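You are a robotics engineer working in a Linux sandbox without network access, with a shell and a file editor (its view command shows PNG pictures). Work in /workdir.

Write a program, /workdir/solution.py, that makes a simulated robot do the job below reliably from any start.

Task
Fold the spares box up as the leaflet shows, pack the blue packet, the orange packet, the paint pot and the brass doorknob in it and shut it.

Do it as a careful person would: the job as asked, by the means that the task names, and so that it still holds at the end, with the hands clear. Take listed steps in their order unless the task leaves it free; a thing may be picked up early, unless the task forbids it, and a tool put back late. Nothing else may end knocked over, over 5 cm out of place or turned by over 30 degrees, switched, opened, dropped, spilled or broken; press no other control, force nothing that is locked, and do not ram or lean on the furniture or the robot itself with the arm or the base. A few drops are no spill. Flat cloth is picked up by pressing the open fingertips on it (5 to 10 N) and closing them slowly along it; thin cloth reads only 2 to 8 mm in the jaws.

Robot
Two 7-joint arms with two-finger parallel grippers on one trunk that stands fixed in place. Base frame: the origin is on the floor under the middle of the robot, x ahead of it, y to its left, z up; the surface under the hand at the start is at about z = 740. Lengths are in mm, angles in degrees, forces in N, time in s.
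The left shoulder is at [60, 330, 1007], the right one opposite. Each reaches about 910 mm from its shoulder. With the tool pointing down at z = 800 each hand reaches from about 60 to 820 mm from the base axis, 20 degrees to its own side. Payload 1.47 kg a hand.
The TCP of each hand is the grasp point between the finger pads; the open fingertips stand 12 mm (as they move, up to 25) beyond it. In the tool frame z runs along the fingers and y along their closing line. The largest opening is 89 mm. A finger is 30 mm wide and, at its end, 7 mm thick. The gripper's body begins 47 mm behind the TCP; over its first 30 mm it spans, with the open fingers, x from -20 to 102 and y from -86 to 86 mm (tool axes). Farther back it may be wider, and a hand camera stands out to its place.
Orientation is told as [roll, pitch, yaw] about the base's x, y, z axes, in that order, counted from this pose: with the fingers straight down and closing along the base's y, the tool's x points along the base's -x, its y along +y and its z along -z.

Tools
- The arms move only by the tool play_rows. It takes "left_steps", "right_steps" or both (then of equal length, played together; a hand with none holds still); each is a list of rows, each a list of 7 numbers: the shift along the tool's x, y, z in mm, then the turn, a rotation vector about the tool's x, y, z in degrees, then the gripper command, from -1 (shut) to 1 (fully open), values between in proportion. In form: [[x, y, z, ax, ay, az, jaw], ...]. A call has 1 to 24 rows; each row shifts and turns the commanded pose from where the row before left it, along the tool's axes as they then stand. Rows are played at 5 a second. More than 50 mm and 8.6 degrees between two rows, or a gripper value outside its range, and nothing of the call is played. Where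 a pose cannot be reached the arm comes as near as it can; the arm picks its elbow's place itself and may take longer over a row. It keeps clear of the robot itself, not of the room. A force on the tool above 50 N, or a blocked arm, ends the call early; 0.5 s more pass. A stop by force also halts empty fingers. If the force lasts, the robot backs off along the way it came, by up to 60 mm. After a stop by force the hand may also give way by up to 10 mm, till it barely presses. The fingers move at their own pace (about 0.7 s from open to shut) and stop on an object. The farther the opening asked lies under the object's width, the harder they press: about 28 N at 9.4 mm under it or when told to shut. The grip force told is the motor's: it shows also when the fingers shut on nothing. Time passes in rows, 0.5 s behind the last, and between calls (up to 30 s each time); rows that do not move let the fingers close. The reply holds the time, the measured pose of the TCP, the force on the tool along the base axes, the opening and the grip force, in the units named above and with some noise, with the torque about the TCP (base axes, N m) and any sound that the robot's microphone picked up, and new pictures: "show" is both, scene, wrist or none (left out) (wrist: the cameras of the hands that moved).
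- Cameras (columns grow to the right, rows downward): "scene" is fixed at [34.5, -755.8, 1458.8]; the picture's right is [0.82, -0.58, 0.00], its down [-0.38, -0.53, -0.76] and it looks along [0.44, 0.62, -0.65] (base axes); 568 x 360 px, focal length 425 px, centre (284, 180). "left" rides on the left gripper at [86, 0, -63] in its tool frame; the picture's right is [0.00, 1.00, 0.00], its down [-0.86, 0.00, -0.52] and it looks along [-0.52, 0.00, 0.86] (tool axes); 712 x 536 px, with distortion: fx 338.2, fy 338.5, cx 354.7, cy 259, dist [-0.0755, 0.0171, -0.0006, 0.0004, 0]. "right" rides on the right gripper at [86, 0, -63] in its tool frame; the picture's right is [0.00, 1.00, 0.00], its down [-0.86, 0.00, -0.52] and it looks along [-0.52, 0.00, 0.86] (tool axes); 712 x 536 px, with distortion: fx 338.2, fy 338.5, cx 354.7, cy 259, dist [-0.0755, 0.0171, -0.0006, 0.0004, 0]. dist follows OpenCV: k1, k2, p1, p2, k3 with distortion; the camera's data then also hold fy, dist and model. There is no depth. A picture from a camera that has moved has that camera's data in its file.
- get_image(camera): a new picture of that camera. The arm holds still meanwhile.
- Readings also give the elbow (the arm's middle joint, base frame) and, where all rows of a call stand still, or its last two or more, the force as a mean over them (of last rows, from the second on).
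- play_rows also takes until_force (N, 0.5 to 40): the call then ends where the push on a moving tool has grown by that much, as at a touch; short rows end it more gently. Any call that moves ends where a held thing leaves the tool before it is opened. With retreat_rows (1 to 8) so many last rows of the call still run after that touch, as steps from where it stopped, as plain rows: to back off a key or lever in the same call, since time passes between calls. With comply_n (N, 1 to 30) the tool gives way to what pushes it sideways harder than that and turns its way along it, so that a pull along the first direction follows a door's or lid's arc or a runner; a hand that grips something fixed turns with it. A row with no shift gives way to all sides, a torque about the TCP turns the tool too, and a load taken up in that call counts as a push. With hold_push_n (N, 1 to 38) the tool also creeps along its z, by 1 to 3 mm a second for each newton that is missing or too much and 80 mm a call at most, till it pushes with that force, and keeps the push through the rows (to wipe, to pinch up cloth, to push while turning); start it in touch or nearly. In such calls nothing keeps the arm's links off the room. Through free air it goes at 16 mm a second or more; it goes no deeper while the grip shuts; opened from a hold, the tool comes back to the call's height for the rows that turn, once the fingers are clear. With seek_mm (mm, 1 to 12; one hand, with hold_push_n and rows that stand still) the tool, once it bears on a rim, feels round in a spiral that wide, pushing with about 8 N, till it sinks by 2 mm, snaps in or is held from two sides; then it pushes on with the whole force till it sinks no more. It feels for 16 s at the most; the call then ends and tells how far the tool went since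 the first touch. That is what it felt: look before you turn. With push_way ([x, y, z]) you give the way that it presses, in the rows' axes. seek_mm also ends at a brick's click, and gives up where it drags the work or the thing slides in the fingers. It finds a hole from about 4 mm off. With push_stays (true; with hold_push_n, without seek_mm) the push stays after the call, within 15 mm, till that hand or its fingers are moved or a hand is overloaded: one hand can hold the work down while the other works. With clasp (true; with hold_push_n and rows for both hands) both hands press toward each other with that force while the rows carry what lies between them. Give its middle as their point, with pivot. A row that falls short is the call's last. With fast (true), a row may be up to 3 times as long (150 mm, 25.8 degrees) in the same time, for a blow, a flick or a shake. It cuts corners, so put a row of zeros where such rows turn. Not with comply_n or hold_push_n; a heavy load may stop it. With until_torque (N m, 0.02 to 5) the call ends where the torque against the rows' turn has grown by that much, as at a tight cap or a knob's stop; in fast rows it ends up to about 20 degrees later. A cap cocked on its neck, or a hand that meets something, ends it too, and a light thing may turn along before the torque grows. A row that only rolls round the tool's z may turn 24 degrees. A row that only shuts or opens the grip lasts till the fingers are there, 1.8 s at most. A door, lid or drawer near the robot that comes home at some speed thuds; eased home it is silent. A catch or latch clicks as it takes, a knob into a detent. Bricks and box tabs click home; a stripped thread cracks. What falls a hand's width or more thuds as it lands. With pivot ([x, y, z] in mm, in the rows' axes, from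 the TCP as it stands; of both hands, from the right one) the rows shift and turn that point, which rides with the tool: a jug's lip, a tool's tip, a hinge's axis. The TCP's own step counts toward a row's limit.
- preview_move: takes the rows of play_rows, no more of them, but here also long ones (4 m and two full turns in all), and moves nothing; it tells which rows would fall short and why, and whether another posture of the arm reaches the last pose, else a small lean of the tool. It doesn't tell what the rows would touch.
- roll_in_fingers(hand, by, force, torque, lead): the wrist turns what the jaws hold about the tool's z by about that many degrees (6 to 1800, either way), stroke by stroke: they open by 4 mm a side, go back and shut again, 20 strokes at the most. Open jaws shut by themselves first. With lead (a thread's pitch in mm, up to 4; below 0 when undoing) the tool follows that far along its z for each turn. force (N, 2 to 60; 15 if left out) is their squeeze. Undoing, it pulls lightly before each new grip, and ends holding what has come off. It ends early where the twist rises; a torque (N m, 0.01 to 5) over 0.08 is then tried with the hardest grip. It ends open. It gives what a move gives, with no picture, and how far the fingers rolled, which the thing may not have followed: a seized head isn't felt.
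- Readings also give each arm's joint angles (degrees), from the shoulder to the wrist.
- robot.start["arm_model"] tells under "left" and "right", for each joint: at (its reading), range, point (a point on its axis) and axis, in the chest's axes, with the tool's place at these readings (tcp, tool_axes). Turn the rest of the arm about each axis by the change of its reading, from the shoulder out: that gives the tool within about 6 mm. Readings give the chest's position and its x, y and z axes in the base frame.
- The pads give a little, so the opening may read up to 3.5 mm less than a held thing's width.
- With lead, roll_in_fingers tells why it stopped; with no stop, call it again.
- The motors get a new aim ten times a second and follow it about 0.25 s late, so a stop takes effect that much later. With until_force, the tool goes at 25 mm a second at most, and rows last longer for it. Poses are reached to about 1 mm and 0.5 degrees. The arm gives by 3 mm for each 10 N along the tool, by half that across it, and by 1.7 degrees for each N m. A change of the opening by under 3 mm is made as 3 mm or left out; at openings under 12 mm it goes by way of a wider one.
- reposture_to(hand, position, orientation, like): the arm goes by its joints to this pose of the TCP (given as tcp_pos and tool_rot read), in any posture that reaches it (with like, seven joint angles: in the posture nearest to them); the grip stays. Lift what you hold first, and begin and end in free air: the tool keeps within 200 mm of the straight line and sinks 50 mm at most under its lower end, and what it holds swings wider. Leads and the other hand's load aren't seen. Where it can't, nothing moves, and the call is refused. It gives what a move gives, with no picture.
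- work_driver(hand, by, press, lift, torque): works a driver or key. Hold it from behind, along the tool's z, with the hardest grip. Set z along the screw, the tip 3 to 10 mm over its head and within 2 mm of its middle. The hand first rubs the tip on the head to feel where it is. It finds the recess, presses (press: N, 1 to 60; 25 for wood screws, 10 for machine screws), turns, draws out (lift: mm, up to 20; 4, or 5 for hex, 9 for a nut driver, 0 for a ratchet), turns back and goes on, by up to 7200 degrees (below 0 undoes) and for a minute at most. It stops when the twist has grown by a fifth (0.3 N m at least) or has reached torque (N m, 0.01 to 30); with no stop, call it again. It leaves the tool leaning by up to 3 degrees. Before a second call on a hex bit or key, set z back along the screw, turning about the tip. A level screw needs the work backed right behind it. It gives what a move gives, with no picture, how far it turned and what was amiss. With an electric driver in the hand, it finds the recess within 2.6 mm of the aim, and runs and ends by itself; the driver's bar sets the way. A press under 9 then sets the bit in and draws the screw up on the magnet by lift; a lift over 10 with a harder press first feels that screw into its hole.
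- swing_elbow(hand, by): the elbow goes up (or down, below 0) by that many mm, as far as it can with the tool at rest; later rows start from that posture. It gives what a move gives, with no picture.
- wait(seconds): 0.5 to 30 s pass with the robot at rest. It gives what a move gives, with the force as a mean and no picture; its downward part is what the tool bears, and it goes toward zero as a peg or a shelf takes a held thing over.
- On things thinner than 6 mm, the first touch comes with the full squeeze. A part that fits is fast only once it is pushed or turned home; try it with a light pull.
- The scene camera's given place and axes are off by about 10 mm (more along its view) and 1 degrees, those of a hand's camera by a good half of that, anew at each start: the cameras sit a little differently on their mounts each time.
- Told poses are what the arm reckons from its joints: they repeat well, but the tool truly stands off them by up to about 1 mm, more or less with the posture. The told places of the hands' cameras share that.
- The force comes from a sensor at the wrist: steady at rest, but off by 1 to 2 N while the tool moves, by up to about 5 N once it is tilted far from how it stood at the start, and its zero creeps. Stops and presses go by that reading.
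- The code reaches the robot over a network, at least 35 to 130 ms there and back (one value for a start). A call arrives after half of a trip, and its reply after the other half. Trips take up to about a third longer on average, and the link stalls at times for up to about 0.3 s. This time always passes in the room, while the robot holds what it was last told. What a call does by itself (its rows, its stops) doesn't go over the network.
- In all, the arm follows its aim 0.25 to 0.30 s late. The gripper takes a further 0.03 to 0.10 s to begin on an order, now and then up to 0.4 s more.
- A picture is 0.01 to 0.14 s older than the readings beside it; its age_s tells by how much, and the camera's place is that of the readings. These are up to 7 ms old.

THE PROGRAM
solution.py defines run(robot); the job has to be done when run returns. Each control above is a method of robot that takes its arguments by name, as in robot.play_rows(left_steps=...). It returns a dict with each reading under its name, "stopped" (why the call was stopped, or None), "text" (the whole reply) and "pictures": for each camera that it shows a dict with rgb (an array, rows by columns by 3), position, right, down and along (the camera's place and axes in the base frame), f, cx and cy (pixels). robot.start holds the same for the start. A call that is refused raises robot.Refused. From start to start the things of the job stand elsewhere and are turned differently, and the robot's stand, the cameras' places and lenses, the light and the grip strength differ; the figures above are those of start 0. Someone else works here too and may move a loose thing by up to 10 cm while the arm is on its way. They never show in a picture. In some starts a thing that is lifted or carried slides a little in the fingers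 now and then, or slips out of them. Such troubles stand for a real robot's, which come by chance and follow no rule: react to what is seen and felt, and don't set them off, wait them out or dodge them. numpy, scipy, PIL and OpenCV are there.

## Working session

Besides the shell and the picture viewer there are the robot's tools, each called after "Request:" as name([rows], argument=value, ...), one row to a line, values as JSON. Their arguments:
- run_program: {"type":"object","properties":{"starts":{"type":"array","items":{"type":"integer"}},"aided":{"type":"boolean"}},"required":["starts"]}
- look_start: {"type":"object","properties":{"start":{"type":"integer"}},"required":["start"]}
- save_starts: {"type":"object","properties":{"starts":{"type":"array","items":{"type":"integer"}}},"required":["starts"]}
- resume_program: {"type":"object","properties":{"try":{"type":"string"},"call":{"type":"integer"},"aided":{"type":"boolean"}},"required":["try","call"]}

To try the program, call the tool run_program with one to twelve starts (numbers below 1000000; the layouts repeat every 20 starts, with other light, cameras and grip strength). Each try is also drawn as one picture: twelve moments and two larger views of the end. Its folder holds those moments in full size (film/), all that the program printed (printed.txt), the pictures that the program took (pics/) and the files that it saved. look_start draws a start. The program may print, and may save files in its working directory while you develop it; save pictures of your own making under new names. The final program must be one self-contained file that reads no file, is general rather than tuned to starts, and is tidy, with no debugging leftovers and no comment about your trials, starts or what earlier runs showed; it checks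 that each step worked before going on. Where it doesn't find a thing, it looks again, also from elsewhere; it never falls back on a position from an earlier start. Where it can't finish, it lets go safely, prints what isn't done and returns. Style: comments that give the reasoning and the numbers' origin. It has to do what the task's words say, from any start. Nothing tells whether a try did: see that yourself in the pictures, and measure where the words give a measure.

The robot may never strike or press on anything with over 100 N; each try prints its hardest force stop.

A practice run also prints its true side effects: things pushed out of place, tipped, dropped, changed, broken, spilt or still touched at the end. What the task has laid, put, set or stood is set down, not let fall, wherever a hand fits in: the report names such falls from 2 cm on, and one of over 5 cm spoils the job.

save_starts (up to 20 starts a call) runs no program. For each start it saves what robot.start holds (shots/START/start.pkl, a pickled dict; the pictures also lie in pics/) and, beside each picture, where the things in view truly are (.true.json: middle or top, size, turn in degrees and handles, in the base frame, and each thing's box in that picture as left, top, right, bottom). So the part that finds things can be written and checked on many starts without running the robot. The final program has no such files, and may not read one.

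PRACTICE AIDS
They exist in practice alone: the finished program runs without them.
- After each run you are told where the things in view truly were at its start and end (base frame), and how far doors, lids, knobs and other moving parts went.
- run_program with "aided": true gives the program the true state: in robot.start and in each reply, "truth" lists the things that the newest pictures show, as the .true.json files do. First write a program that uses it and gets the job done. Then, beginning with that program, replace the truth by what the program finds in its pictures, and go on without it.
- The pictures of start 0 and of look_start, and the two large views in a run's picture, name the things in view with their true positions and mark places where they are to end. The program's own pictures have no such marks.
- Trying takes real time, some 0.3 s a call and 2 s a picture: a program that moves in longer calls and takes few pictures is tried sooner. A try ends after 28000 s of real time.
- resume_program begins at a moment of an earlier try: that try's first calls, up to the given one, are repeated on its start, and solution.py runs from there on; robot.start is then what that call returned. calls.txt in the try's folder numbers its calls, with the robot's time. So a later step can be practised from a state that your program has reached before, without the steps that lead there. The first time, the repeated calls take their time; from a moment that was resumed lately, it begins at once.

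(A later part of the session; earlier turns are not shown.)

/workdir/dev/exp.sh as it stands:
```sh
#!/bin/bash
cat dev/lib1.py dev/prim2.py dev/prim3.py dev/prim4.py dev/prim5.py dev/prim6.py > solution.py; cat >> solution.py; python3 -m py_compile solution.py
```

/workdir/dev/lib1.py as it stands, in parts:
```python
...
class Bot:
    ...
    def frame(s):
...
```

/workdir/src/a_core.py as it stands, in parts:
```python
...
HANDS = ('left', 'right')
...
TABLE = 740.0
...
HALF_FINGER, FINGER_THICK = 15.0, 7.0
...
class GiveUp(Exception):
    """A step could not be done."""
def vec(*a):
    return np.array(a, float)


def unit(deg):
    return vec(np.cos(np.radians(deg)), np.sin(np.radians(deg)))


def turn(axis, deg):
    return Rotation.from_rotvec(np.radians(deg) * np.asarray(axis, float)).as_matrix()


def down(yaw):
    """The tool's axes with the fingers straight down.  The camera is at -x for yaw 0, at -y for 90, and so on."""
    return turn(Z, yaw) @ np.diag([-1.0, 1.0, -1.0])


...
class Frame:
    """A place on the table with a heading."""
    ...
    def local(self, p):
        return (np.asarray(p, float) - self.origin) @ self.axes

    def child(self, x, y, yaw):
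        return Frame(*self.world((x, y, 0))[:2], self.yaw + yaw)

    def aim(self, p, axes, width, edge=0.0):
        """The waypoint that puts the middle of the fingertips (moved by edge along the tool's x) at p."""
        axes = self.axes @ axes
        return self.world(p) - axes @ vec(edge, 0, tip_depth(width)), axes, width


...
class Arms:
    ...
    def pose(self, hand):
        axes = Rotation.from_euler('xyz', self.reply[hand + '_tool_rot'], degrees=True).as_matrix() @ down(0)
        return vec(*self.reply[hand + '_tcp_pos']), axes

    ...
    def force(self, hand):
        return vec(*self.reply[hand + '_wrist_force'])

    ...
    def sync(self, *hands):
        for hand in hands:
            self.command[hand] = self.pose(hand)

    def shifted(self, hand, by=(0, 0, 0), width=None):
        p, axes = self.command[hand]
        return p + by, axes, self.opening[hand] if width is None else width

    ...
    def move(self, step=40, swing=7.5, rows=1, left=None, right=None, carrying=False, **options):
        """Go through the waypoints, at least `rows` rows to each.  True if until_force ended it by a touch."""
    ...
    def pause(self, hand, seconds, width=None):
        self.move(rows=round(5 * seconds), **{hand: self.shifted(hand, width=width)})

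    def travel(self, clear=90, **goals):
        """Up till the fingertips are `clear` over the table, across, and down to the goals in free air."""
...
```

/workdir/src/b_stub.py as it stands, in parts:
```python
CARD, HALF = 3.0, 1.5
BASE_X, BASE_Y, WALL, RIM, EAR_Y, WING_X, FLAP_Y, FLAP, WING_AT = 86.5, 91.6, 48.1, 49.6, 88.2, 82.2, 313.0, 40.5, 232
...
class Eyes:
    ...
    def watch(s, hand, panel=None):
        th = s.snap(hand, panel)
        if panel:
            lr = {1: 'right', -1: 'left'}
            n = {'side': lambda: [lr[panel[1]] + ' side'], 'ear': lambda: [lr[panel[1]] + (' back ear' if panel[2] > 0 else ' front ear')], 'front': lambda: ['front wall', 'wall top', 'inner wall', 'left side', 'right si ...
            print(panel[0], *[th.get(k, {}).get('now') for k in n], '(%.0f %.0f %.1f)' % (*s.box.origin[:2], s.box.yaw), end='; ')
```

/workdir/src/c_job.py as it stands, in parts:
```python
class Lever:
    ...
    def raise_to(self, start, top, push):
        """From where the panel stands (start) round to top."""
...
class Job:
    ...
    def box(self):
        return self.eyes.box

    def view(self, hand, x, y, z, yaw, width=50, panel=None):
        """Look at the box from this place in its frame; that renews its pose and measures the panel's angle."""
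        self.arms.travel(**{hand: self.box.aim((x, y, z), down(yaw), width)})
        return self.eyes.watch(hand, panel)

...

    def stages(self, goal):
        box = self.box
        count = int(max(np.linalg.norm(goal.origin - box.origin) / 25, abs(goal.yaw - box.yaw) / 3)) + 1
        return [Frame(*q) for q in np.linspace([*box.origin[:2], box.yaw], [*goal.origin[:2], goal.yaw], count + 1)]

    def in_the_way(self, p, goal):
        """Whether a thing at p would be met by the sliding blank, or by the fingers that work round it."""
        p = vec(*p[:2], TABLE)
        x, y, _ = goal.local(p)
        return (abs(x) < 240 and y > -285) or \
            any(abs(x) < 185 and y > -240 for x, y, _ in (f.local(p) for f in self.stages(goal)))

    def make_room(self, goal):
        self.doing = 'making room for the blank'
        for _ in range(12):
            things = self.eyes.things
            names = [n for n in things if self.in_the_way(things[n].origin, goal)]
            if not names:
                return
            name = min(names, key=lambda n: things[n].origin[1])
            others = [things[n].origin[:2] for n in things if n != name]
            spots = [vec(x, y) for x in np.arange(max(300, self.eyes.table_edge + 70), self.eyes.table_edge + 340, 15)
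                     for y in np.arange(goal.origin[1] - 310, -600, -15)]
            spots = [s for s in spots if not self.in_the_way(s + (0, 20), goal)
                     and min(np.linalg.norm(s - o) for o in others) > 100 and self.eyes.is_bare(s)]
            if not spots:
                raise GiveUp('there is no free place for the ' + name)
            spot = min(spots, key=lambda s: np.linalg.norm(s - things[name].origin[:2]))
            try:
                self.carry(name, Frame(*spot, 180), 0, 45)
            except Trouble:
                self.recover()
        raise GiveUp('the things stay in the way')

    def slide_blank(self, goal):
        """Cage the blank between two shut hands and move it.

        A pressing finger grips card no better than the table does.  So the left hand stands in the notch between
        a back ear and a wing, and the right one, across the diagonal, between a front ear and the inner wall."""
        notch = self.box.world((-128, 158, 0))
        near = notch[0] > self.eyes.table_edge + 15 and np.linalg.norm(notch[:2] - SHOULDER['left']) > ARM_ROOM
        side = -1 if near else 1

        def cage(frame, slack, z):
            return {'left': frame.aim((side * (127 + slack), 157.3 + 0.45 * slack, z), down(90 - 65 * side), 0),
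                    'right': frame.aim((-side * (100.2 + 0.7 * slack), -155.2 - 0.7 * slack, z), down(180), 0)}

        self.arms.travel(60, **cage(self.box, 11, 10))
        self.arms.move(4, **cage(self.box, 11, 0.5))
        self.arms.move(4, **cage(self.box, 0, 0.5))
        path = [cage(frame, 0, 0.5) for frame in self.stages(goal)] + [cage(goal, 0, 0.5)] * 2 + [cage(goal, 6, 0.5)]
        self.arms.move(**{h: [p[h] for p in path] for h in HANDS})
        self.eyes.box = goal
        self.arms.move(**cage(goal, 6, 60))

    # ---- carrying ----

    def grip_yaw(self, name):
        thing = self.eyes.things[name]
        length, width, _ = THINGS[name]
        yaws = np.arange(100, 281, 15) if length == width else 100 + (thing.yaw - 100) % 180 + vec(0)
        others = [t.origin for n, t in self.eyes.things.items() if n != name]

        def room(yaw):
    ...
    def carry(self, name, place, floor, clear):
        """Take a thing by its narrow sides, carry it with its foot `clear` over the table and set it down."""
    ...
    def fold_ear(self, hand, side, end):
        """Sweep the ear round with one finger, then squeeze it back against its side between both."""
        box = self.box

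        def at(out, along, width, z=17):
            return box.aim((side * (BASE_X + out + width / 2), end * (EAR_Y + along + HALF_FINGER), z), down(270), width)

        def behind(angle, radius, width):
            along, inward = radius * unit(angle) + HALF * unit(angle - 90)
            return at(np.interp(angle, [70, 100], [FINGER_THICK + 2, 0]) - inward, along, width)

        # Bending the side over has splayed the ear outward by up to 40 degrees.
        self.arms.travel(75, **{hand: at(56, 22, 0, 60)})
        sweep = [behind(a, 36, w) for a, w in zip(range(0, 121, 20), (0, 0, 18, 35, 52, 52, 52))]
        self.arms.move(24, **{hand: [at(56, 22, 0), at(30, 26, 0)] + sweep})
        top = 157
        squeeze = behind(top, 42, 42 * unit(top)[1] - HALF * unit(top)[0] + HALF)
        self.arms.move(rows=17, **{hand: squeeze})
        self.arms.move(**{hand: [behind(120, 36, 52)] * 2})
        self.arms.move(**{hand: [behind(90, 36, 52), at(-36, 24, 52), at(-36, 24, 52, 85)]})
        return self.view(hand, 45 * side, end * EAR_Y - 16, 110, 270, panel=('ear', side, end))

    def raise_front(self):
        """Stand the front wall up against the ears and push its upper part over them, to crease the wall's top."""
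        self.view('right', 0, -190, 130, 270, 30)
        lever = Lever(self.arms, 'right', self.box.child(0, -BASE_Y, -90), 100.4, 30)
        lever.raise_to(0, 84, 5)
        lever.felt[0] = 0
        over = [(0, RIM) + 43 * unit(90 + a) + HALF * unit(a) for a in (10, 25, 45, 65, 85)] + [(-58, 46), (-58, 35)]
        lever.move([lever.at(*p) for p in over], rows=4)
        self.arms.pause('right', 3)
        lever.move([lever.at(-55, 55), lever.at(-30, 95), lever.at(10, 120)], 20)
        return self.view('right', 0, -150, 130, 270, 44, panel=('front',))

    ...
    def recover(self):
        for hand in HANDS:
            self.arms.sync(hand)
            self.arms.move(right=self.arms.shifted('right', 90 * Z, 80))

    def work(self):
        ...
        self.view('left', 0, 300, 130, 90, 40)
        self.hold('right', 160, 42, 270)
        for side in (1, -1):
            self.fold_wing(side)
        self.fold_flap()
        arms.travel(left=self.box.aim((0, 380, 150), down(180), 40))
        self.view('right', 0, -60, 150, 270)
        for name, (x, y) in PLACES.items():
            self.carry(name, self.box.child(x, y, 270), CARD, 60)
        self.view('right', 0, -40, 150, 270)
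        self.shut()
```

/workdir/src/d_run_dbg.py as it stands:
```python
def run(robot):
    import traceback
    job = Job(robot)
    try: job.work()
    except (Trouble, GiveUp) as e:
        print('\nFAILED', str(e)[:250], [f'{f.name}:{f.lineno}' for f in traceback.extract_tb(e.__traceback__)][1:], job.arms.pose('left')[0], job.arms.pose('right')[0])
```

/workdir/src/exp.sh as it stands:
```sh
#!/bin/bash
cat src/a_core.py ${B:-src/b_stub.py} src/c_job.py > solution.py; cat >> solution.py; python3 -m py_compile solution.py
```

View /workdir/a.png

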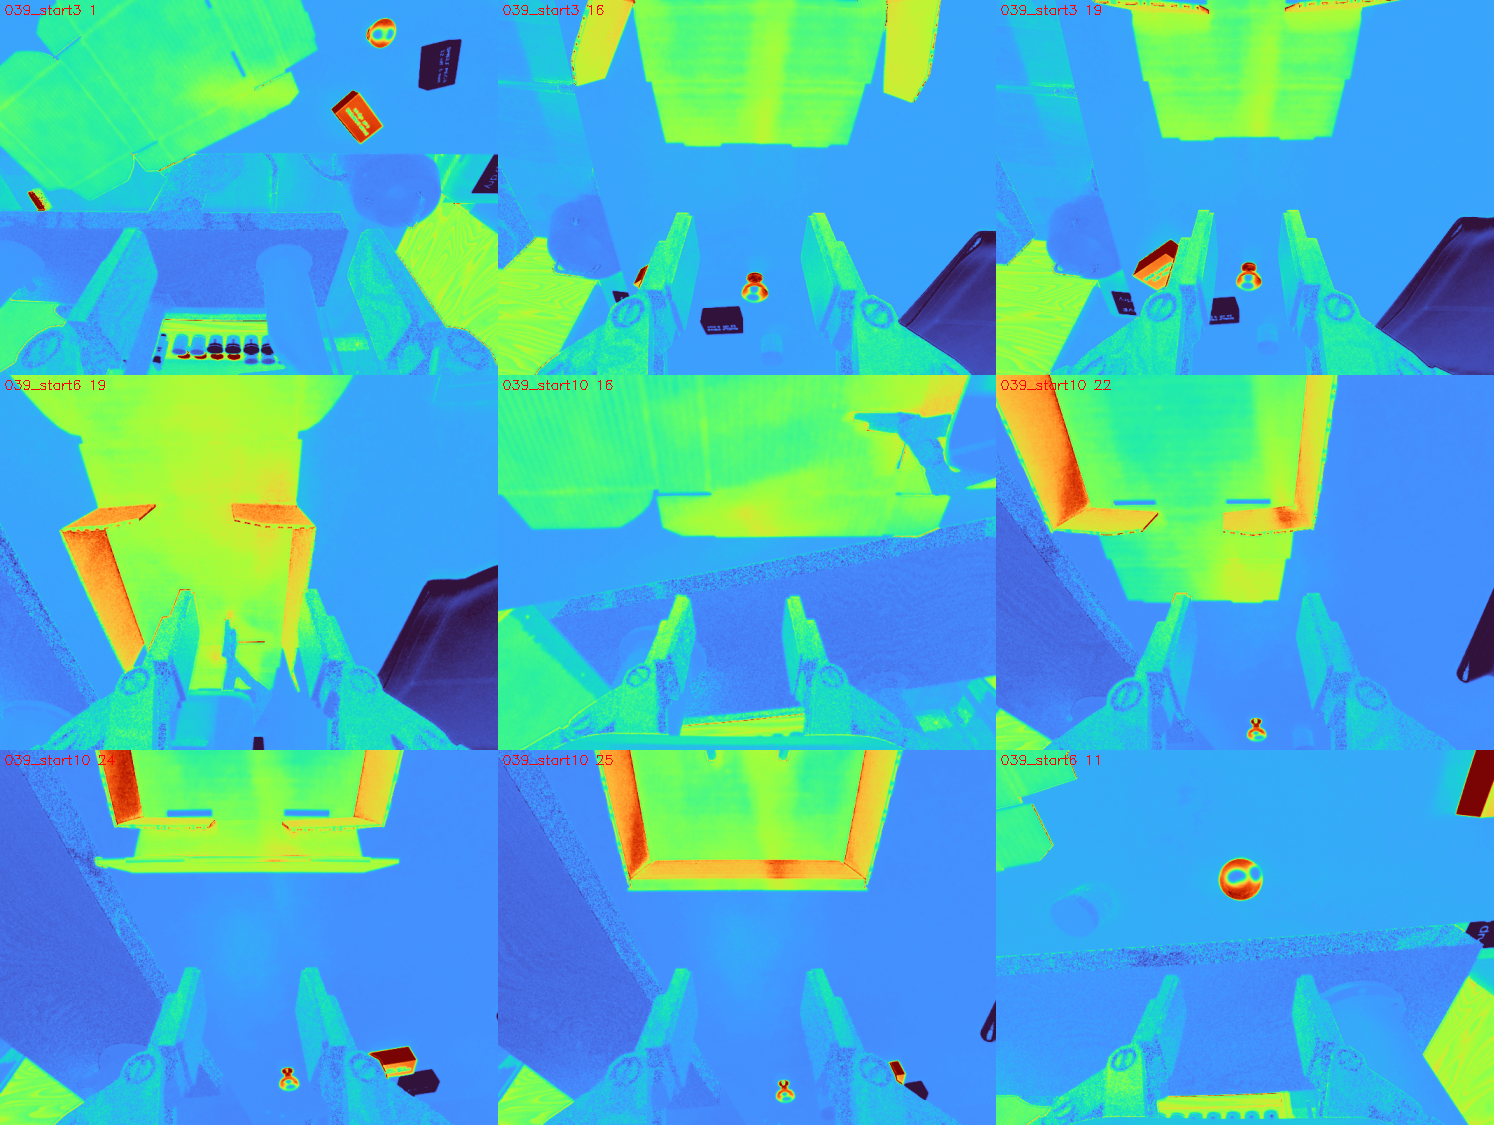

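```bash
cd /workdir; python3 - <<'EOF'
s=open('src/c_job.py').read()
a=s.index('    def stages(self, goal):'); b=s.index('    def make_room(self, goal):')
s=s[:a]+'''    def stages(self, goal):
        """The blank's way: it turns about its middle, as friction makes it, and then goes along the table."""
        middle = self.box.child(0, MIDDLE, 0)
        yaws = np.linspace(middle.yaw, 0, int(abs(middle.yaw) / 3) + 2)
        frames = [Frame(*middle.origin[:2], yaw).child(0, -MIDDLE, 0) for yaw in yaws]
        x, y, _ = frames[-1].origin
        return frames + [Frame(x, q, 0) for q in np.linspace(y, goal.origin[1], int(abs(goal.origin[1] - y) / 22) + 2)]

    def in_the_way(self, p, goal):
        """Whether a thing at p would be met by the sliding blank, or by the fingers that work round it."""
        p = vec(*p[:2], TABLE)
        x, y, _ = goal.local(p)
        return (abs(x) < 240 and y > -285) or any(
            (abs(x) < 185 and y > -240) or (abs(x) < 135 and y > -285)
            for x, y, _ in (frame.local(p) for frame in self.stages(goal)))

'''+s[b:]
a=s.index('    def slide_blank(self, goal):'); b=s.index('    # ---- carrying ----')
s=s[:a]+'''    def shove(self, frames, width, slack, **edges):
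        """Take the blank through these frames with the fingers' narrow faces, since their backs ride up on card.

        For each hand: a point on an edge, the heading of that edge's outward normal, and the tool's yaw."""
        def at(frame, gap, z):
            return {hand: frame.aim((*(p + (HALF_FINGER + gap) * unit(heading)), z), down(yaw), width)
                    for hand, (p, heading, yaw) in edges.items()}

        self.arms.travel(60, **at(frames[0], 9, 10))
        self.arms.move(4, **at(frames[0], 9, 0.7))
        path = [at(frame, slack, 0.7) for frame in frames[:1] + frames + frames[-1:] * 2] + [at(frames[-1], 8, 0.7)]
        self.arms.move(**{hand: [p[hand] for p in path] for hand in HANDS})
        self.arms.move(**at(frames[-1], 8, 60))
        self.eyes.box = frames[-1]

    def slide_blank(self, goal):
        """A pressing finger grips card no better than the table does, so the blank is pushed by its edges."""
        for _ in range(6):
            self.arms.travel(left=self.box.aim((0, 230, 240), down(270), 80),
                             right=self.box.aim((0, -150, 240), down(270), 80))
            for hand in HANDS:
                self.eyes.watch(hand)
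            x, y, _ = self.box.origin - goal.origin
            print('slide', round(x), round(y), round(self.box.yaw, 1), end='; ')
            if abs(self.box.yaw) > 4 or not -25 < y < 6:
                self.shove(self.stages(goal), 80, 2, left=((0, FLAP_Y + FLAP), 90, 270), right=((0, -195.5), 270, 270))
            elif abs(x) > 6 or abs(self.box.yaw) > 2:
                side = 1 if x > 0 else -1
                frames = [Frame(*q) for q in np.linspace([*self.box.origin[:2], self.box.yaw],
                                                         [goal.origin[0], self.box.origin[1], 0], 8)]
                heading = 90 - 74 * side
                self.shove(frames, 0, 0, left=((72 * side, 334), heading, heading),
                           right=((83 * side, -172), 90 - 90 * side, 180))
            else:
                return
        raise GiveUp('the blank does not slide into place')

'''+s[b:]
s=s.replace('''        self.arms.move(rows=17, **{hand: squeeze})
''','''        self.arms.move(rows=3, **{hand: squeeze})
        self.arms.pause(hand, 3.4)
''')
s=s.replace('''            self.carry(name, self.box.child(x, y, 270), CARD, 60)
''','''            for _ in range(3):
                try:
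                    self.carry(name, self.box.child(x, y, 270), CARD, 60); break
                except Trouble as e:
                    print('RETRY', name, str(e)[:80]); self.recover(); self.view('right', 0, -350, 250, 180); self.view('right', 0, -40, 150, 270)
''')
s=s.replace('''            except Trouble:
                self.recover()
''','''            except Trouble as e:
                print('RETRY', name, str(e)[:80]); self.recover(); self.view('right', 0, -350, 250, 180)
''')
s=s.replace('''        for hand in HANDS:
            self.arms.sync(hand)
            self.arms.move(right=self.arms.shifted('right', 90 * Z, 80))
''','''        self.arms.sync('right')
        self.arms.move(right=self.arms.shifted('right', 90 * Z, 80))
''')
s=s.replace("lever.raise_to(0, 84, 5)","lever.raise_to(0, 84, 6.5)")
open('src/c_job.py','w').write(s)
s=open('src/b_stub.py').read()
s=s.replace("CARD, HALF = 3.0, 1.5","CARD, HALF, MIDDLE = 3.0, 1.5, 75")
open('src/b_stub.py','w').write(s)
EOF
cat src/a_core.py src/b_stub.py src/c_job.py src/d_run_dbg.py > solution.py; python3 -m py_compile solution.py
```

```text
(no output)
```

Request:
run_program(starts=[2,3,10,13,16], aided=true)

```text
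start 2: the program ran to its end; ended at 637 s after 343 calls; force stops 0; side effects: none; picture: runs/042_start2/film.png
truly, at the start (base frame, mm): spares box middle [411.0, 221.0, 741.0], turned 12.0 degrees; blue packet middle [433.0, -122.0, 751.0], turned -156.0 degrees; spares box inside top [411.0, 223.0, 743.0], turned 12.0 degrees; orange packet middle [338.0, -240.0, 752.0], turned 81.0 degrees; paint pot middle [261.0, -43.0, 758.0], turned 67.0 degrees; brass doorknob middle [339.0, -99.0, 755.0], turned -16.0 degrees; spares box front wall middle [435.0, 108.0, 741.0], turned to -0.0 degrees (shut 90.0, open 0.0); spares box left side middle [303.0, 198.0, 741.0], turned to 0.0 degrees (shut 90.0, open 0.0); spares box right side middle [520.0, 244.0, 741.0], turned to 0.0 degrees (shut 90.0, open 0.0); spares box back wall middle [388.0, 334.0, 741.0], turned to -0.0 degrees (shut 90.0, open 0.0); spares box wall top middle [440.0, 81.0, 741.0], turned to -0.0 degrees (shut 90.0, open 0.0); spares box inner wall middle [446.0, 54.0, 741.0], turned to 0.0 degrees (shut 90.0, open 0.0); spares box left front ear middle [327.0, 83.0, 741.0], turned to -0.0 degrees (shut 90.0, open 0.0); spares box right front ear middle [543.0, 129.0, 741.0], turned to -0.0 degrees (shut 90.0, open 0.0); spares box left back ear middle [280.0, 311.0, 741.0], turned to 0.0 degrees (shut 90.0, open 0.0); spares box right back ear middle [496.0, 356.0, 741.0], turned to 0.0 degrees (shut 90.0, open 0.0)
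truly, at the end (base frame, mm): spares box middle [358.0, -90.0, 741.0], turned -1.0 degrees; spares box inside top [358.0, -89.0, 743.0], turned -1.0 degrees; spares box wall top middle [357.0, -179.0, 790.0], turned to 89.5 degrees (shut 90.0, open 0.0); spares box lid flap middle [357.0, -171.0, 769.0], turned to 86.9 degrees (shut 90.0, open 0.0); spares box front wall middle [357.0, -182.0, 766.0], turned to 89.4 degrees (shut 90.0, open 0.0); spares box inner wall middle [357.0, -175.0, 766.0], turned to 89.7 degrees (shut 90.0, open 0.0); spares box lid middle [358.0, -83.0, 789.0], turned to 92.7 degrees (shut 90.0, open 0.0); spares box left lid wing middle [278.0, -85.0, 771.0], turned to 95.0 degrees (shut 90.0, open 0.0); spares box left side middle [272.0, -89.0, 766.0], turned to 90.0 degrees (shut 90.0, open 0.0); spares box right lid wing middle [439.0, -88.0, 771.0], turned to 94.8 degrees (shut 90.0, open 0.0); spares box right side middle [445.0, -92.0, 766.0], turned to 89.2 degrees (shut 90.0, open 0.0); spares box back wall middle [359.0, 2.0, 766.0], turned to 87.4 degrees (shut 90.0, open 0.0); spares box leaflet middle [670.0, 383.0, 873.0], turned -86.0 degrees
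truly, parts that move: spares box front wall turns from 90 (shut) to 0 (open) degrees: -0 at the start, -0 to 90.6 on the way, 89.4 at the end; spares box left side turns from 90 (shut) to 0 (open) degrees: 0 at the start, 0 to 156.9 on the way, 90 at the end; spares box right side turns from 90 (shut) to 0 (open) degrees: 0 at the start, 0 to 151.7 on the way, 89.2 at the end; spares box back wall turns from 90 (shut) to 0 (open) degrees: -0 at the start, -0.1 to 90.5 on the way, 87.4 at the end; spares box wall top turns from 90 (shut) to 0 (open) degrees: -0 at the start, -0 to 98.4 on the way, 89.5 at the end; spares box inner wall turns from 90 (shut) to 0 (open) degrees: 0 at the start, 0 to 108.7 on the way, 89.7 at the end; spares box left front ear turns from 90 (shut) to 0 (open) degrees: -0 at the start, -65.7 to 156.8 on the way, 89.6 at the end; spares box right front ear turns from 90 (shut) to 0 (open) degrees: -0 at the start, -47.3 to 157.3 on the way, 89.6 at the end
RETRY brass doorknob stopped in row 10 (right hand): the held thing left the tool; the commanded pose
slide 56 311 11.8; slide 32 4 0.0; slide 1 2 -0.2; side 86.1 (355 -88 0.4); side 90.0 (356 -88 0.0); ear 89.6 (356 -88 0.0); ear 89.8 (356 -88 0.0); ear 90.1 (356 -89 -0.3); ear 90.4 (357 -89 -0.5); front 51.7 55.3 7.9 90.1 86.7 (358 -88 -0.3); front 89.4 89.4 89.8 90.0 89.2 (358 -89 -0.6); wing 95.3 (359 -88 -0.1); wing 95.5 (358 -88 -0.9); flap 59.7 (358 -89 -0.9); lid 90.5 70.4 59.6 (358 -89 -1.0); lid None 92.7 86.9 (358 -90 -0.9);

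start 3: the program ran to its end; ended at 584 s after 310 calls; force stops 0; side effects: none; picture: runs/042_start3/film.png
truly, at the start (base frame, mm): spares box middle [484.0, -136.0, 741.0], turned 27.0 degrees; blue packet middle [485.0, -519.0, 751.0], turned -165.0 degrees; spares box inside top [483.0, -135.0, 743.0], turned 27.0 degrees; orange packet middle [407.0, -416.0, 752.0], turned 46.0 degrees; paint pot middle [573.0, -592.0, 758.0], turned 27.0 degrees; brass doorknob middle [521.0, -420.0, 755.0], turned 72.0 degrees; spares box back wall middle [431.0, -33.0, 741.0], turned to -0.0 degrees (shut 90.0, open 0.0); spares box right back ear middle [530.0, 16.0, 741.0], turned to 0.0 degrees (shut 90.0, open 0.0); spares box lid middle [381.0, 65.0, 741.0], turned to -0.0 degrees (shut 90.0, open 0.0); spares box right side middle [582.0, -86.0, 741.0], turned to 0.0 degrees (shut 90.0, open 0.0); spares box left back ear middle [333.0, -84.0, 741.0], turned to 0.0 degrees (shut 90.0, open 0.0); spares box right lid wing middle [469.0, 114.0, 741.0], turned to 0.0 degrees (shut 90.0, open 0.0); spares box left side middle [385.0, -187.0, 741.0], turned to 0.0 degrees (shut 90.0, open 0.0); spares box left lid wing middle [290.0, 22.0, 741.0], turned to 0.0 degrees (shut 90.0, open 0.0); spares box left front ear middle [439.0, -291.0, 741.0], turned to -0.0 degrees (shut 90.0, open 0.0); spares box front wall middle [536.0, -240.0, 741.0], turned to -0.0 degrees (shut 90.0, open 0.0)
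truly, at the end (base frame, mm): spares box middle [479.0, -23.0, 741.0], turned 0.0 degrees; blue packet middle [446.0, 12.0, 754.0], turned -91.0 degrees; spares box inside top [479.0, -21.0, 743.0], turned 0.0 degrees; orange packet middle [518.0, 12.0, 755.0], turned 89.0 degrees; paint pot middle [513.0, -57.0, 761.0], turned 123.0 degrees; brass doorknob middle [445.0, -58.0, 758.0], turned 153.0 degrees; spares box lid flap middle [481.0, 182.0, 939.0], turned to 63.8 degrees (shut 90.0, open 0.0); spares box wall top middle [479.0, -111.0, 790.0], turned to 88.5 degrees (shut 90.0, open 0.0); spares box lid middle [480.0, 148.0, 849.0], turned to 17.0 degrees (shut 90.0, open 0.0); spares box front wall middle [479.0, -115.0, 766.0], turned to 89.4 degrees (shut 90.0, open 0.0); spares box inner wall middle [479.0, -107.0, 766.0], turned to 90.6 degrees (shut 90.0, open 0.0); spares box right lid wing middle [581.0, 149.0, 851.0], turned to 0.1 degrees (shut 90.0, open 0.0); spares box left lid wing middle [380.0, 150.0, 851.0], turned to 0.7 degrees (shut 90.0, open 0.0); spares box left front ear middle [368.0, -139.0, 742.0], turned to 0.1 degrees (shut 90.0, open 0.0); spares box left side middle [369.0, -22.0, 742.0], turned to 0.0 degrees (shut 90.0, open 0.0); spares box right back ear middle [539.0, 65.0, 765.0], turned to 90.3 degrees (shut 90.0, open 0.0)
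truly, parts that move: spares box back wall turns from 90 (shut) to 0 (open) degrees: -0 at the start, -0.1 to 90.6 on the way, 45.9 at the end; spares box right back ear turns from 90 (shut) to 0 (open) degrees: 0 at the start, -64.4 to 157.9 on the way, 90.3 at the end; spares box lid turns from 90 (shut) to 0 (open) degrees: -0 at the start, -0 to 39.8 on the way, 17 at the end; spares box right side turns from 90 (shut) to 0 (open) degrees: 0 at the start, 0 to 156.8 on the way, 91.2 at the end; spares box left back ear turns from 90 (shut) to 0 (open) degrees: 0 at the start, 0 to 0 on the way, 0 at the end; spares box right lid wing turns from 90 (shut) to 0 (open) degrees: 0 at the start, 0 to 3.8 on the way, 0.1 at the end; spares box left side turns from 90 (shut) to 0 (open) degrees: 0 at the start, 0 to 3.3 on the way, 0 at the end; spares box left lid wing turns from 90 (shut) to 0 (open) degrees: 0 at the start, 0 to 0.7 on the way, 0.7 at the end
slide 9 -146 27.0; slide -21 0 2.7; slide 0 -2 0.2; side 90.7 (476 9 0.8); side 0.0 (477 9 0.5); ear 0.0 (477 9 0.5); ear 90.5 (477 9 0.5); ear 0.0 (477 8 0.6); ear 89.3 (478 8 0.6); front 51.7 55.6 5.2 0.0 91.3 (478 9 0.5); front 89.4 88.5 90.6 0.0 91.2 (478 8 0.1); wing 0.1 (479 10 0.3); wing 0.7 (479 10 0.3); flap 63.6 (479 9 0.3); lid 90.6 39.6 63.5 (479 -23 -0.3); lid None 17.0 63.8 (479 -23 -0.3);

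start 10: the program ran to its end; ended at 115 s after 64 calls; force stops 0; side effects: none; picture: runs/042_start10/film.png
truly, at the start (base frame, mm): spares box middle [329.0, 220.0, 741.0], turned 2.0 degrees; blue packet middle [401.0, -95.0, 751.0], turned 9.0 degrees; spares box inside top [328.0, 222.0, 743.0], turned 2.0 degrees; orange packet middle [458.0, -276.0, 752.0], turned 106.0 degrees; paint pot middle [296.0, -163.0, 758.0], turned -15.0 degrees; brass doorknob middle [275.0, -232.0, 755.0], turned 76.0 degrees; spares box right side middle [439.0, 223.0, 741.0], turned to 0.0 degrees (shut 90.0, open 0.0); spares box right front ear middle [442.0, 106.0, 741.0], turned to -0.0 degrees (shut 90.0, open 0.0); spares box front wall middle [332.0, 104.0, 741.0], turned to -0.0 degrees (shut 90.0, open 0.0); spares box right back ear middle [436.0, 338.0, 741.0], turned to 0.0 degrees (shut 90.0, open 0.0); spares box wall top middle [332.0, 77.0, 741.0], turned to -0.0 degrees (shut 90.0, open 0.0); spares box back wall middle [325.0, 336.0, 741.0], turned to -0.0 degrees (shut 90.0, open 0.0); spares box inner wall middle [333.0, 50.0, 741.0], turned to 0.0 degrees (shut 90.0, open 0.0); spares box left side middle [218.0, 217.0, 741.0], turned to 0.0 degrees (shut 90.0, open 0.0); spares box left front ear middle [221.0, 100.0, 741.0], turned to -0.0 degrees (shut 90.0, open 0.0); spares box left back ear middle [215.0, 332.0, 741.0], turned to 0.0 degrees (shut 90.0, open 0.0)
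truly, at the end (base frame, mm): spares box middle [321.0, -87.0, 742.0], turned 0.0 degrees; blue packet middle [509.0, -491.0, 751.0], turned 0.0 degrees; spares box inside top [321.0, -85.0, 743.0], turned 0.0 degrees; orange packet middle [466.0, -400.0, 752.0], turned -180.0 degrees; paint pot middle [374.0, -476.0, 758.0], turned -10.0 degrees; brass doorknob middle [302.0, -401.0, 755.0], turned 6.0 degrees; spares box left front ear middle [211.0, -205.0, 742.0], turned to 0.0 degrees (shut 90.0, open 0.0); spares box lid flap middle [321.0, 245.0, 742.0], turned to -0.0 degrees (shut 90.0, open 0.0); spares box inner wall middle [321.0, -257.0, 742.0], turned to 0.0 degrees (shut 90.0, open 0.0); spares box left lid wing middle [220.0, 142.0, 742.0], turned to 0.0 degrees (shut 90.0, open 0.0); spares box wall top middle [321.0, -230.0, 741.0], turned to 0.0 degrees (shut 90.0, open 0.0); spares box front wall middle [321.0, -203.0, 742.0], turned to -0.0 degrees (shut 90.0, open 0.0); spares box lid middle [321.0, 139.0, 742.0], turned to 0.0 degrees (shut 90.0, open 0.0); spares box left side middle [210.0, -87.0, 742.0], turned to -0.0 degrees (shut 90.0, open 0.0); spares box right front ear middle [432.0, -205.0, 742.0], turned to 0.0 degrees (shut 90.0, open 0.0); spares box right lid wing middle [422.0, 142.0, 742.0], turned to 0.0 degrees (shut 90.0, open 0.0)
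truly, parts that move: spares box right side turns from 90 (shut) to 0 (open) degrees: 0 at the start, 0 to 0 on the way, 0 at the end; spares box right front ear turns from 90 (shut) to 0 (open) degrees: -0 at the start, -0 to -0 on the way, 0 at the end; spares box front wall turns from 90 (shut) to 0 (open) degrees: -0 at the start, -0 to -0 on the way, -0 at the end; spares box right back ear turns from 90 (shut) to 0 (open) degrees: 0 at the start, 0 to 0 on the way, 0 at the end; spares box wall top turns from 90 (shut) to 0 (open) degrees: -0 at the start, -0 to -0 on the way, 0 at the end; spares box back wall turns from 90 (shut) to 0 (open) degrees: -0 at the start, -0 to -0 on the way, 0 at the end; spares box inner wall turns from 90 (shut) to 0 (open) degrees: 0 at the start, 0 to 0 on the way, 0 at the end; spares box left side turns from 90 (shut) to 0 (open) degrees: 0 at the start, 0 to 0 on the way, -0 at the end
slide -26 311 1.6; slide -34 3 0.0; 
FAILED right hand out of reach, approached as far as the arm can: row 18 (row 18: joint 2, 4 at its end (1 is at the shoulder); short by 10.0 mm and 0.0 degrees) ['work:628', 'slide_blank:445', 'shove:422', 'travel:180', 'move:161'] [225.6 254.  774.3] [ 214.7 -258.3  784.9]

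start 13: the program ran to its end; ended at 240 s after 133 calls; force stops 0; side effects: spares box is still touched; spares box right back ear is still touched; spares box left back ear is still touched; picture: runs/042_start13/film.png
truly, at the start (base frame, mm): spares box middle [386.0, 21.0, 741.0], turned -28.0 degrees; blue packet middle [297.0, -275.0, 751.0], turned -37.0 degrees; spares box inside top [387.0, 22.0, 743.0], turned -28.0 degrees; orange packet middle [396.0, -316.0, 752.0], turned -40.0 degrees; paint pot middle [446.0, -419.0, 758.0], turned 16.0 degrees; brass doorknob middle [564.0, -181.0, 755.0], turned 78.0 degrees; spares box right side middle [483.0, -32.0, 741.0], turned to 0.0 degrees (shut 90.0, open 0.0); spares box right back ear middle [538.0, 70.0, 741.0], turned to 0.0 degrees (shut 90.0, open 0.0); spares box back wall middle [441.0, 123.0, 741.0], turned to -0.0 degrees (shut 90.0, open 0.0); spares box right front ear middle [428.0, -135.0, 741.0], turned to -0.0 degrees (shut 90.0, open 0.0); spares box front wall middle [331.0, -81.0, 741.0], turned to -0.0 degrees (shut 90.0, open 0.0); spares box left side middle [289.0, 73.0, 741.0], turned to 0.0 degrees (shut 90.0, open 0.0); spares box left back ear middle [343.0, 175.0, 741.0], turned to 0.0 degrees (shut 90.0, open 0.0); spares box right lid wing middle [583.0, 175.0, 741.0], turned to 0.0 degrees (shut 90.0, open 0.0); spares box wall top middle [318.0, -105.0, 741.0], turned to -0.0 degrees (shut 90.0, open 0.0); spares box lid middle [493.0, 220.0, 741.0], turned to 0.0 degrees (shut 90.0, open 0.0)
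truly, at the end (base frame, mm): spares box middle [357.0, -92.0, 741.0], turned 0.0 degrees; spares box inside top [357.0, -91.0, 743.0], turned 0.0 degrees; orange packet middle [345.0, -399.0, 752.0], turned 0.0 degrees; paint pot middle [446.0, -419.0, 758.0], turned 16.0 degrees; spares box back wall middle [357.0, 23.0, 741.0], turned to 0.0 degrees (shut 90.0, open 0.0); spares box left back ear middle [297.0, -3.0, 766.0], turned to 86.7 degrees (shut 90.0, open 0.0); spares box right back ear middle [418.0, -4.0, 766.0], turned to 89.7 degrees (shut 90.0, open 0.0); spares box left front ear middle [252.0, -204.0, 765.0], turned to -37.7 degrees (shut 90.0, open 0.0); spares box left side middle [270.0, -93.0, 766.0], turned to 87.8 degrees (shut 90.0, open 0.0); spares box right side middle [445.0, -92.0, 766.0], turned to 87.8 degrees (shut 90.0, open 0.0); spares box lid middle [357.0, 134.0, 741.0], turned to -0.0 degrees (shut 90.0, open 0.0); spares box front wall middle [358.0, -208.0, 742.0], turned to 0.0 degrees (shut 90.0, open 0.0); spares box wall top middle [358.0, -236.0, 742.0], turned to 0.0 degrees (shut 90.0, open 0.0); spares box inner wall middle [358.0, -263.0, 742.0], turned to 0.0 degrees (shut 90.0, open 0.0); spares box left lid wing middle [256.0, 137.0, 742.0], turned to 0.0 degrees (shut 90.0, open 0.0); spares box right lid wing middle [457.0, 137.0, 742.0], turned to 0.0 degrees (shut 90.0, open 0.0)
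truly, parts that move: spares box right side turns from 90 (shut) to 0 (open) degrees: 0 at the start, 0 to 153.4 on the way, 87.8 at the end; spares box right back ear turns from 90 (shut) to 0 (open) degrees: 0 at the start, -53.6 to 156.7 on the way, 89.7 at the end; spares box back wall turns from 90 (shut) to 0 (open) degrees: -0 at the start, -0 to -0 on the way, 0 at the end; spares box right front ear turns from 90 (shut) to 0 (open) degrees: -0 at the start, -53.6 to -0 on the way, -23.5 at the end; spares box front wall turns from 90 (shut) to 0 (open) degrees: -0 at the start, -0 to 0.5 on the way, 0 at the end; spares box left side turns from 90 (shut) to 0 (open) degrees: 0 at the start, 0 to 158.2 on the way, 87.8 at the end; spares box left back ear turns from 90 (shut) to 0 (open) degrees: 0 at the start, -70.4 to 154.9 on the way, 86.7 at the end; spares box right lid wing turns from 90 (shut) to 0 (open) degrees: 0 at the start, 0 to 0 on the way, 0 at the end
slide 31 111 -28.3; slide 64 1 -2.4; slide 1 -1 -0.2; side 86.8 (355 -92 0.6); side 90.9 (356 -92 0.0); ear 89.0 (356 -92 0.0); ear 89.8 (356 -92 0.3); 
FAILED right hand out of reach, approached as far as the arm can: row 1 (row 1: the arm would meet the robot's body; short by 21.0 mm and 0.0 degrees) ['work:639', 'fold_ear:514', 'move:161'] [354.6 -26.3 770.4] [ 212.5 -216.8  824.1]

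start 16: the program ran to its end; ended at 299 s after 159 calls; force stops 1, the hardest at 50 N; side effects: spares box is still touched; picture: runs/042_start16/film.png
truly, at the start (base frame, mm): spares box middle [448.0, -17.0, 741.0], turned 21.0 degrees; blue packet middle [481.0, -375.0, 751.0], turned 169.0 degrees; spares box inside top [447.0, -16.0, 743.0], turned 21.0 degrees; orange packet middle [652.0, -366.0, 752.0], turned 74.0 degrees; paint pot middle [406.0, -273.0, 758.0], turned -6.0 degrees; brass doorknob middle [499.0, -309.0, 755.0], turned 31.0 degrees; spares box right side middle [551.0, 23.0, 741.0], turned to 0.0 degrees (shut 90.0, open 0.0); spares box front wall middle [490.0, -125.0, 741.0], turned to -0.0 degrees (shut 90.0, open 0.0); spares box left side middle [345.0, -57.0, 741.0], turned to 0.0 degrees (shut 90.0, open 0.0); spares box back wall middle [405.0, 91.0, 741.0], turned to -0.0 degrees (shut 90.0, open 0.0); spares box wall top middle [500.0, -151.0, 741.0], turned to -0.0 degrees (shut 90.0, open 0.0); spares box right front ear middle [593.0, -86.0, 741.0], turned to -0.0 degrees (shut 90.0, open 0.0); spares box right back ear middle [509.0, 130.0, 741.0], turned to 0.0 degrees (shut 90.0, open 0.0); spares box inner wall middle [510.0, -176.0, 741.0], turned to 0.0 degrees (shut 90.0, open 0.0); spares box left front ear middle [387.0, -167.0, 741.0], turned to -0.0 degrees (shut 90.0, open 0.0); spares box left back ear middle [303.0, 50.0, 741.0], turned to 0.0 degrees (shut 90.0, open 0.0)
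truly, at the end (base frame, mm): spares box middle [391.0, -75.0, 741.0], turned 0.0 degrees; blue packet middle [481.0, -375.0, 751.0], turned 169.0 degrees; spares box inside top [391.0, -73.0, 743.0], turned 0.0 degrees; orange packet middle [652.0, -366.0, 752.0], turned 74.0 degrees; paint pot middle [426.0, -474.0, 758.0], turned -1.0 degrees; brass doorknob middle [381.0, -385.0, 755.0], turned -54.0 degrees; spares box left side middle [305.0, -74.0, 766.0], turned to 90.9 degrees (shut 90.0, open 0.0); spares box right side middle [480.0, -75.0, 766.0], turned to 86.4 degrees (shut 90.0, open 0.0); spares box left back ear middle [333.0, 13.0, 765.0], turned to 91.4 degrees (shut 90.0, open 0.0); spares box inner wall middle [391.0, -185.0, 807.0], turned to 6.7 degrees (shut 90.0, open 0.0); spares box right back ear middle [453.0, 14.0, 767.0], turned to 88.2 degrees (shut 90.0, open 0.0); spares box back wall middle [392.0, 41.0, 742.0], turned to 0.0 degrees (shut 90.0, open 0.0); spares box wall top middle [391.0, -195.0, 782.0], turned to 55.5 degrees (shut 90.0, open 0.0); spares box left front ear middle [334.0, -162.0, 765.0], turned to 91.4 degrees (shut 90.0, open 0.0); spares box right front ear middle [450.0, -164.0, 767.0], turned to 89.3 degrees (shut 90.0, open 0.0); spares box front wall middle [391.0, -181.0, 760.0], turned to 51.5 degrees (shut 90.0, open 0.0)
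truly, parts that move: spares box right side turns from 90 (shut) to 0 (open) degrees: 0 at the start, 0 to 150.9 on the way, 86.4 at the end; spares box front wall turns from 90 (shut) to 0 (open) degrees: -0 at the start, -0 to 90.6 on the way, 51.5 at the end; spares box left side turns from 90 (shut) to 0 (open) degrees: 0 at the start, -0.1 to 157.6 on the way, 90.9 at the end; spares box back wall turns from 90 (shut) to 0 (open) degrees: -0 at the start, -0 to -0 on the way, 0 at the end; spares box wall top turns from 90 (shut) to 0 (open) degrees: -0 at the start, -0 to 98.6 on the way, 55.5 at the end; spares box right front ear turns from 90 (shut) to 0 (open) degrees: -0 at the start, -44.2 to 156 on the way, 89.3 at the end; spares box right back ear turns from 90 (shut) to 0 (open) degrees: 0 at the start, -44.2 to 156.7 on the way, 88.2 at the end; spares box inner wall turns from 90 (shut) to 0 (open) degrees: 0 at the start, 0 to 18.2 on the way, 6.7 at the end
slide 58 57 21.3; slide 31 0 2.7; slide 0 -1 -0.1; side 85.9 (389 -75 0.6); side 90.2 (391 -75 -0.2); ear 91.4 (392 -75 -0.2); ear 90.2 (392 -75 -0.2); ear 91.9 (392 -76 -0.3); ear 90.5 (392 -76 -0.3); front 51.7 55.5 6.7 91.6 86.4 (392 -75 -0.3); 
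FAILED stopped in row 6 (left hand): the force on the tool passed its limit at 50 N (the readings are from after the stop); the commanded pose is now the measured one ['work:641', 'hold:361', 'hold:187', 'travel:180', 'move:161'] [389.4 -61.  771.4] [ 392.3 -226.2  892.9]
```

```bash
cd /workdir; ls runs/042_start16/film; tail -5 runs/042_start16/calls.txt | cut -c1-300; python3 - <<'EOF'
import sys; sys.path.insert(0,'dev'); import ds, cv2, glob, numpy as np
f=sorted(glob.glob('runs/042_start16/film/*'))
ims=[cv2.imread(x) for x in f[-2:]]; print([i.shape for i in ims])
im=cv2.imread('runs/042_start16/film.png'); print(im.shape); cv2.imwrite('a.png', im[im.shape[0]//2:])
EOF
```

```text
00_0s.png
01_22s.png
02_40s.png
03_64s.png
04_82s.png
05_105s.png
06_125s.png
07_150s.png
08_179s.png
09_215s.png
10_259s.png
11_299s.png
155 292.9 s play_rows
156 295.2 s play_rows
157 296.8 s play_rows
158 296.9 s get_image
159 299.0 s play_rows
[(400, 640, 3), (400, 640, 3)]
(1000, 1280, 3)
```

View /workdir/a.png

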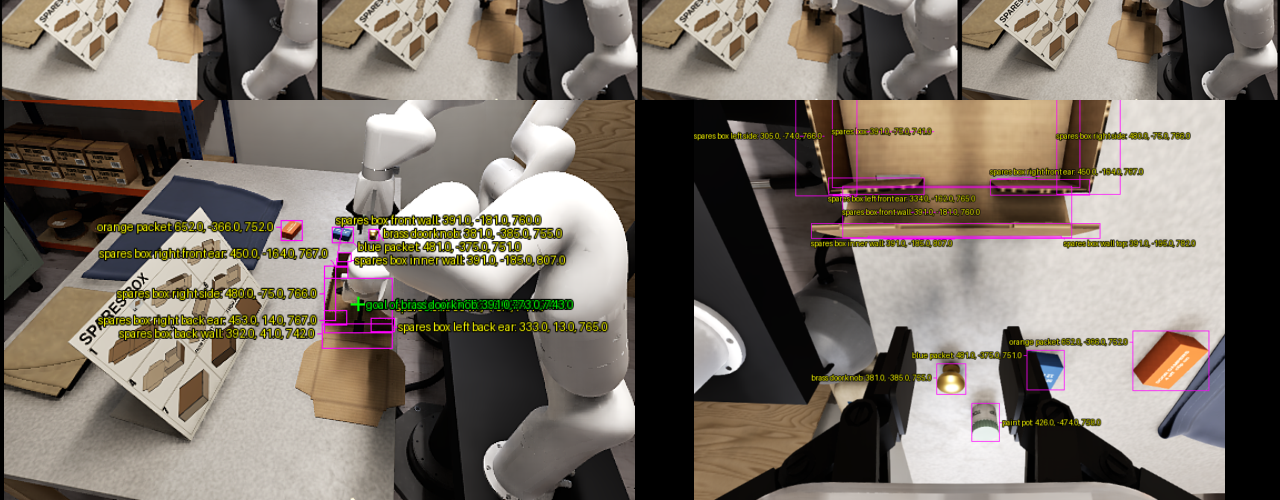

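```bash
cd /workdir; cat > dev/calls.py <<'EOF'
import sys; sys.path.insert(0,'/workdir/dev'); import ds
r=sys.argv[1]; c=[l.split()[0] for l in open(f'/workdir/runs/{r}/calls.txt') if 'get_image' in l]
print('; '.join(f"{n}:{d['hand'][0]} {d['tag']}" for n,d in zip(c,ds.run(r))))
EOF
python3 dev/calls.py 042_start3; python3 dev/calls.py 042_start16
src/exp.sh <<'EOF'
def run(robot):
    job = Job(robot); a = job.arms
    job.eyes.box = Frame(392, -75, -0.3)
    a.move(left=a.shifted('left', 25 * Z)); p0 = a.command['left'][0]; a.sync('left'); print('left over', (a.command['left'][0] - p0).round(1))
    for y in (0, 15, -10):
        g = job.box.aim((0, y, CARD + 7.5), turn(X, -30) @ down(270), 40)
        a.travel(left=(g[0] + 30 * Z, *g[1:]))
        a.move(2, left=(g[0] - 6 * Z, *g[1:]), until_force=4); a.sync('left')
        print(y, (a.pose('left')[0] - g[0]).round(1), a.force('left'), a.reply['left_moment'])
EOF
```

```text
3:l home; 4:r home; 6:l cal; 7:r cal; 9:l cal; 10:r cal; 12:l cal; 13:r cal; 15:r things; 18:r brass doorknob; 27:r orange packet; 37:l None; 38:r None; 44:l None; 45:r None; 51:l None; 52:r None; 57:l None; 62:l None; 79:l ('side', 1); 82:l None; 97:l ('side', -1); 105:l ('ear', -1, 1); 113:l ('ear', 1, 1); 116:r None; 127:r ('ear', -1, -1); 135:r ('ear', 1, -1); 137:r None; 153:r ('front',); 172:r ('front',); 176:l None; 181:l None; 197:l ('wing', 1); 200:l None; 216:l ('wing', -1); 218:l None; 233:l ('flap',); 236:r None; 238:r orange packet; 247:r blue packet; 256:r paint pot; 265:r brass doorknob; 274:r None; 276:l None; 297:r ('lid',); 310:r ('lid',)
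3:l home; 4:r home; 6:l cal; 7:r cal; 9:l cal; 10:r cal; 12:l cal; 13:r cal; 15:r things; 18:r brass doorknob; 27:r paint pot; 37:l None; 38:r None; 44:l None; 45:r None; 53:l None; 54:r None; 59:l None; 64:l None; 81:l ('side', 1); 84:l None; 101:l ('side', -1); 109:l ('ear', -1, 1); 117:l ('ear', 1, 1); 120:r None; 131:r ('ear', -1, -1); 139:r ('ear', 1, -1); 141:r None; 158:r ('front',)
```

Request:
resume_program(try="042_start16", call=158, aided=true)

```text
start 16: the program ran to its end; ended at 316 s after 7 calls; force stops 0; side effects: spares box is still touched; picture: runs/043_start16/film.png
truly, at the start (base frame, mm): spares box middle [448.0, -17.0, 741.0], turned 21.0 degrees; blue packet middle [481.0, -375.0, 751.0], turned 169.0 degrees; spares box inside top [447.0, -16.0, 743.0], turned 21.0 degrees; orange packet middle [652.0, -366.0, 752.0], turned 74.0 degrees; paint pot middle [406.0, -273.0, 758.0], turned -6.0 degrees; brass doorknob middle [499.0, -309.0, 755.0], turned 31.0 degrees; spares box right side middle [551.0, 23.0, 741.0], turned to 0.0 degrees (shut 90.0, open 0.0); spares box front wall middle [490.0, -125.0, 741.0], turned to -0.0 degrees (shut 90.0, open 0.0); spares box left side middle [345.0, -57.0, 741.0], turned to 0.0 degrees (shut 90.0, open 0.0); spares box back wall middle [405.0, 91.0, 741.0], turned to -0.0 degrees (shut 90.0, open 0.0); spares box wall top middle [500.0, -151.0, 741.0], turned to -0.0 degrees (shut 90.0, open 0.0); spares box right front ear middle [593.0, -86.0, 741.0], turned to -0.0 degrees (shut 90.0, open 0.0); spares box right back ear middle [509.0, 130.0, 741.0], turned to 0.0 degrees (shut 90.0, open 0.0); spares box inner wall middle [510.0, -176.0, 741.0], turned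 to 0.0 degrees (shut 90.0, open 0.0); spares box left front ear middle [387.0, -167.0, 741.0], turned to -0.0 degrees (shut 90.0, open 0.0); spares box left back ear middle [303.0, 50.0, 741.0], turned to 0.0 degrees (shut 90.0, open 0.0)
truly, at the end (base frame, mm): spares box middle [392.0, -75.0, 741.0], turned 0.0 degrees; blue packet middle [481.0, -375.0, 751.0], turned 169.0 degrees; spares box inside top [392.0, -73.0, 743.0], turned 0.0 degrees; orange packet middle [652.0, -366.0, 752.0], turned 74.0 degrees; paint pot middle [426.0, -474.0, 758.0], turned -1.0 degrees; brass doorknob middle [381.0, -385.0, 755.0], turned -54.0 degrees; spares box right side middle [480.0, -75.0, 766.0], turned to 86.4 degrees (shut 90.0, open 0.0); spares box left side middle [306.0, -74.0, 766.0], turned to 90.9 degrees (shut 90.0, open 0.0); spares box inner wall middle [392.0, -185.0, 807.0], turned to 6.7 degrees (shut 90.0, open 0.0); spares box left back ear middle [334.0, 13.0, 765.0], turned to 91.4 degrees (shut 90.0, open 0.0); spares box right back ear middle [454.0, 14.0, 767.0], turned to 88.2 degrees (shut 90.0, open 0.0); spares box left front ear middle [335.0, -162.0, 765.0], turned to 91.4 degrees (shut 90.0, open 0.0); spares box right front ear middle [450.0, -164.0, 767.0], turned to 89.3 degrees (shut 90.0, open 0.0); spares box front wall middle [392.0, -182.0, 760.0], turned to 51.6 degrees (shut 90.0, open 0.0); spares box wall top middle [391.0, -195.0, 783.0], turned to 55.5 degrees (shut 90.0, open 0.0); spares box back wall middle [393.0, 41.0, 741.0], turned to -0.0 degrees (shut 90.0, open 0.0)
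truly, parts that move: spares box right side turns from 90 (shut) to 0 (open) degrees: 0 at the start, 0 to 150.9 on the way, 86.4 at the end; spares box front wall turns from 90 (shut) to 0 (open) degrees: -0 at the start, -0 to 90.6 on the way, 51.6 at the end; spares box left side turns from 90 (shut) to 0 (open) degrees: 0 at the start, -0.1 to 157.6 on the way, 90.9 at the end; spares box back wall turns from 90 (shut) to 0 (open) degrees: -0 at the start, -0 to -0 on the way, -0 at the end; spares box wall top turns from 90 (shut) to 0 (open) degrees: -0 at the start, -0 to 98.6 on the way, 55.5 at the end; spares box right front ear turns from 90 (shut) to 0 (open) degrees: -0 at the start, -44.2 to 156 on the way, 89.3 at the end; spares box right back ear turns from 90 (shut) to 0 (open) degrees: 0 at the start, -44.2 to 156.7 on the way, 88.2 at the end; spares box inner wall turns from 90 (shut) to 0 (open) degrees: 0 at the start, 0 to 18.2 on the way, 6.7 at the end
left over [ -4.4   2.2 -12. ]
0 [ 0.1  0.5 -0.1] [0. 0. 1.] [0.08, 0.01, -0.03]
15 [0.6 0.9 0.2] [0.1 0.  1.1] [0.07, 0.0, -0.03]
-10 [1.1 0.8 0.1] [0.2 0.1 1.2] [0.09, -0.02, -0.02]
```

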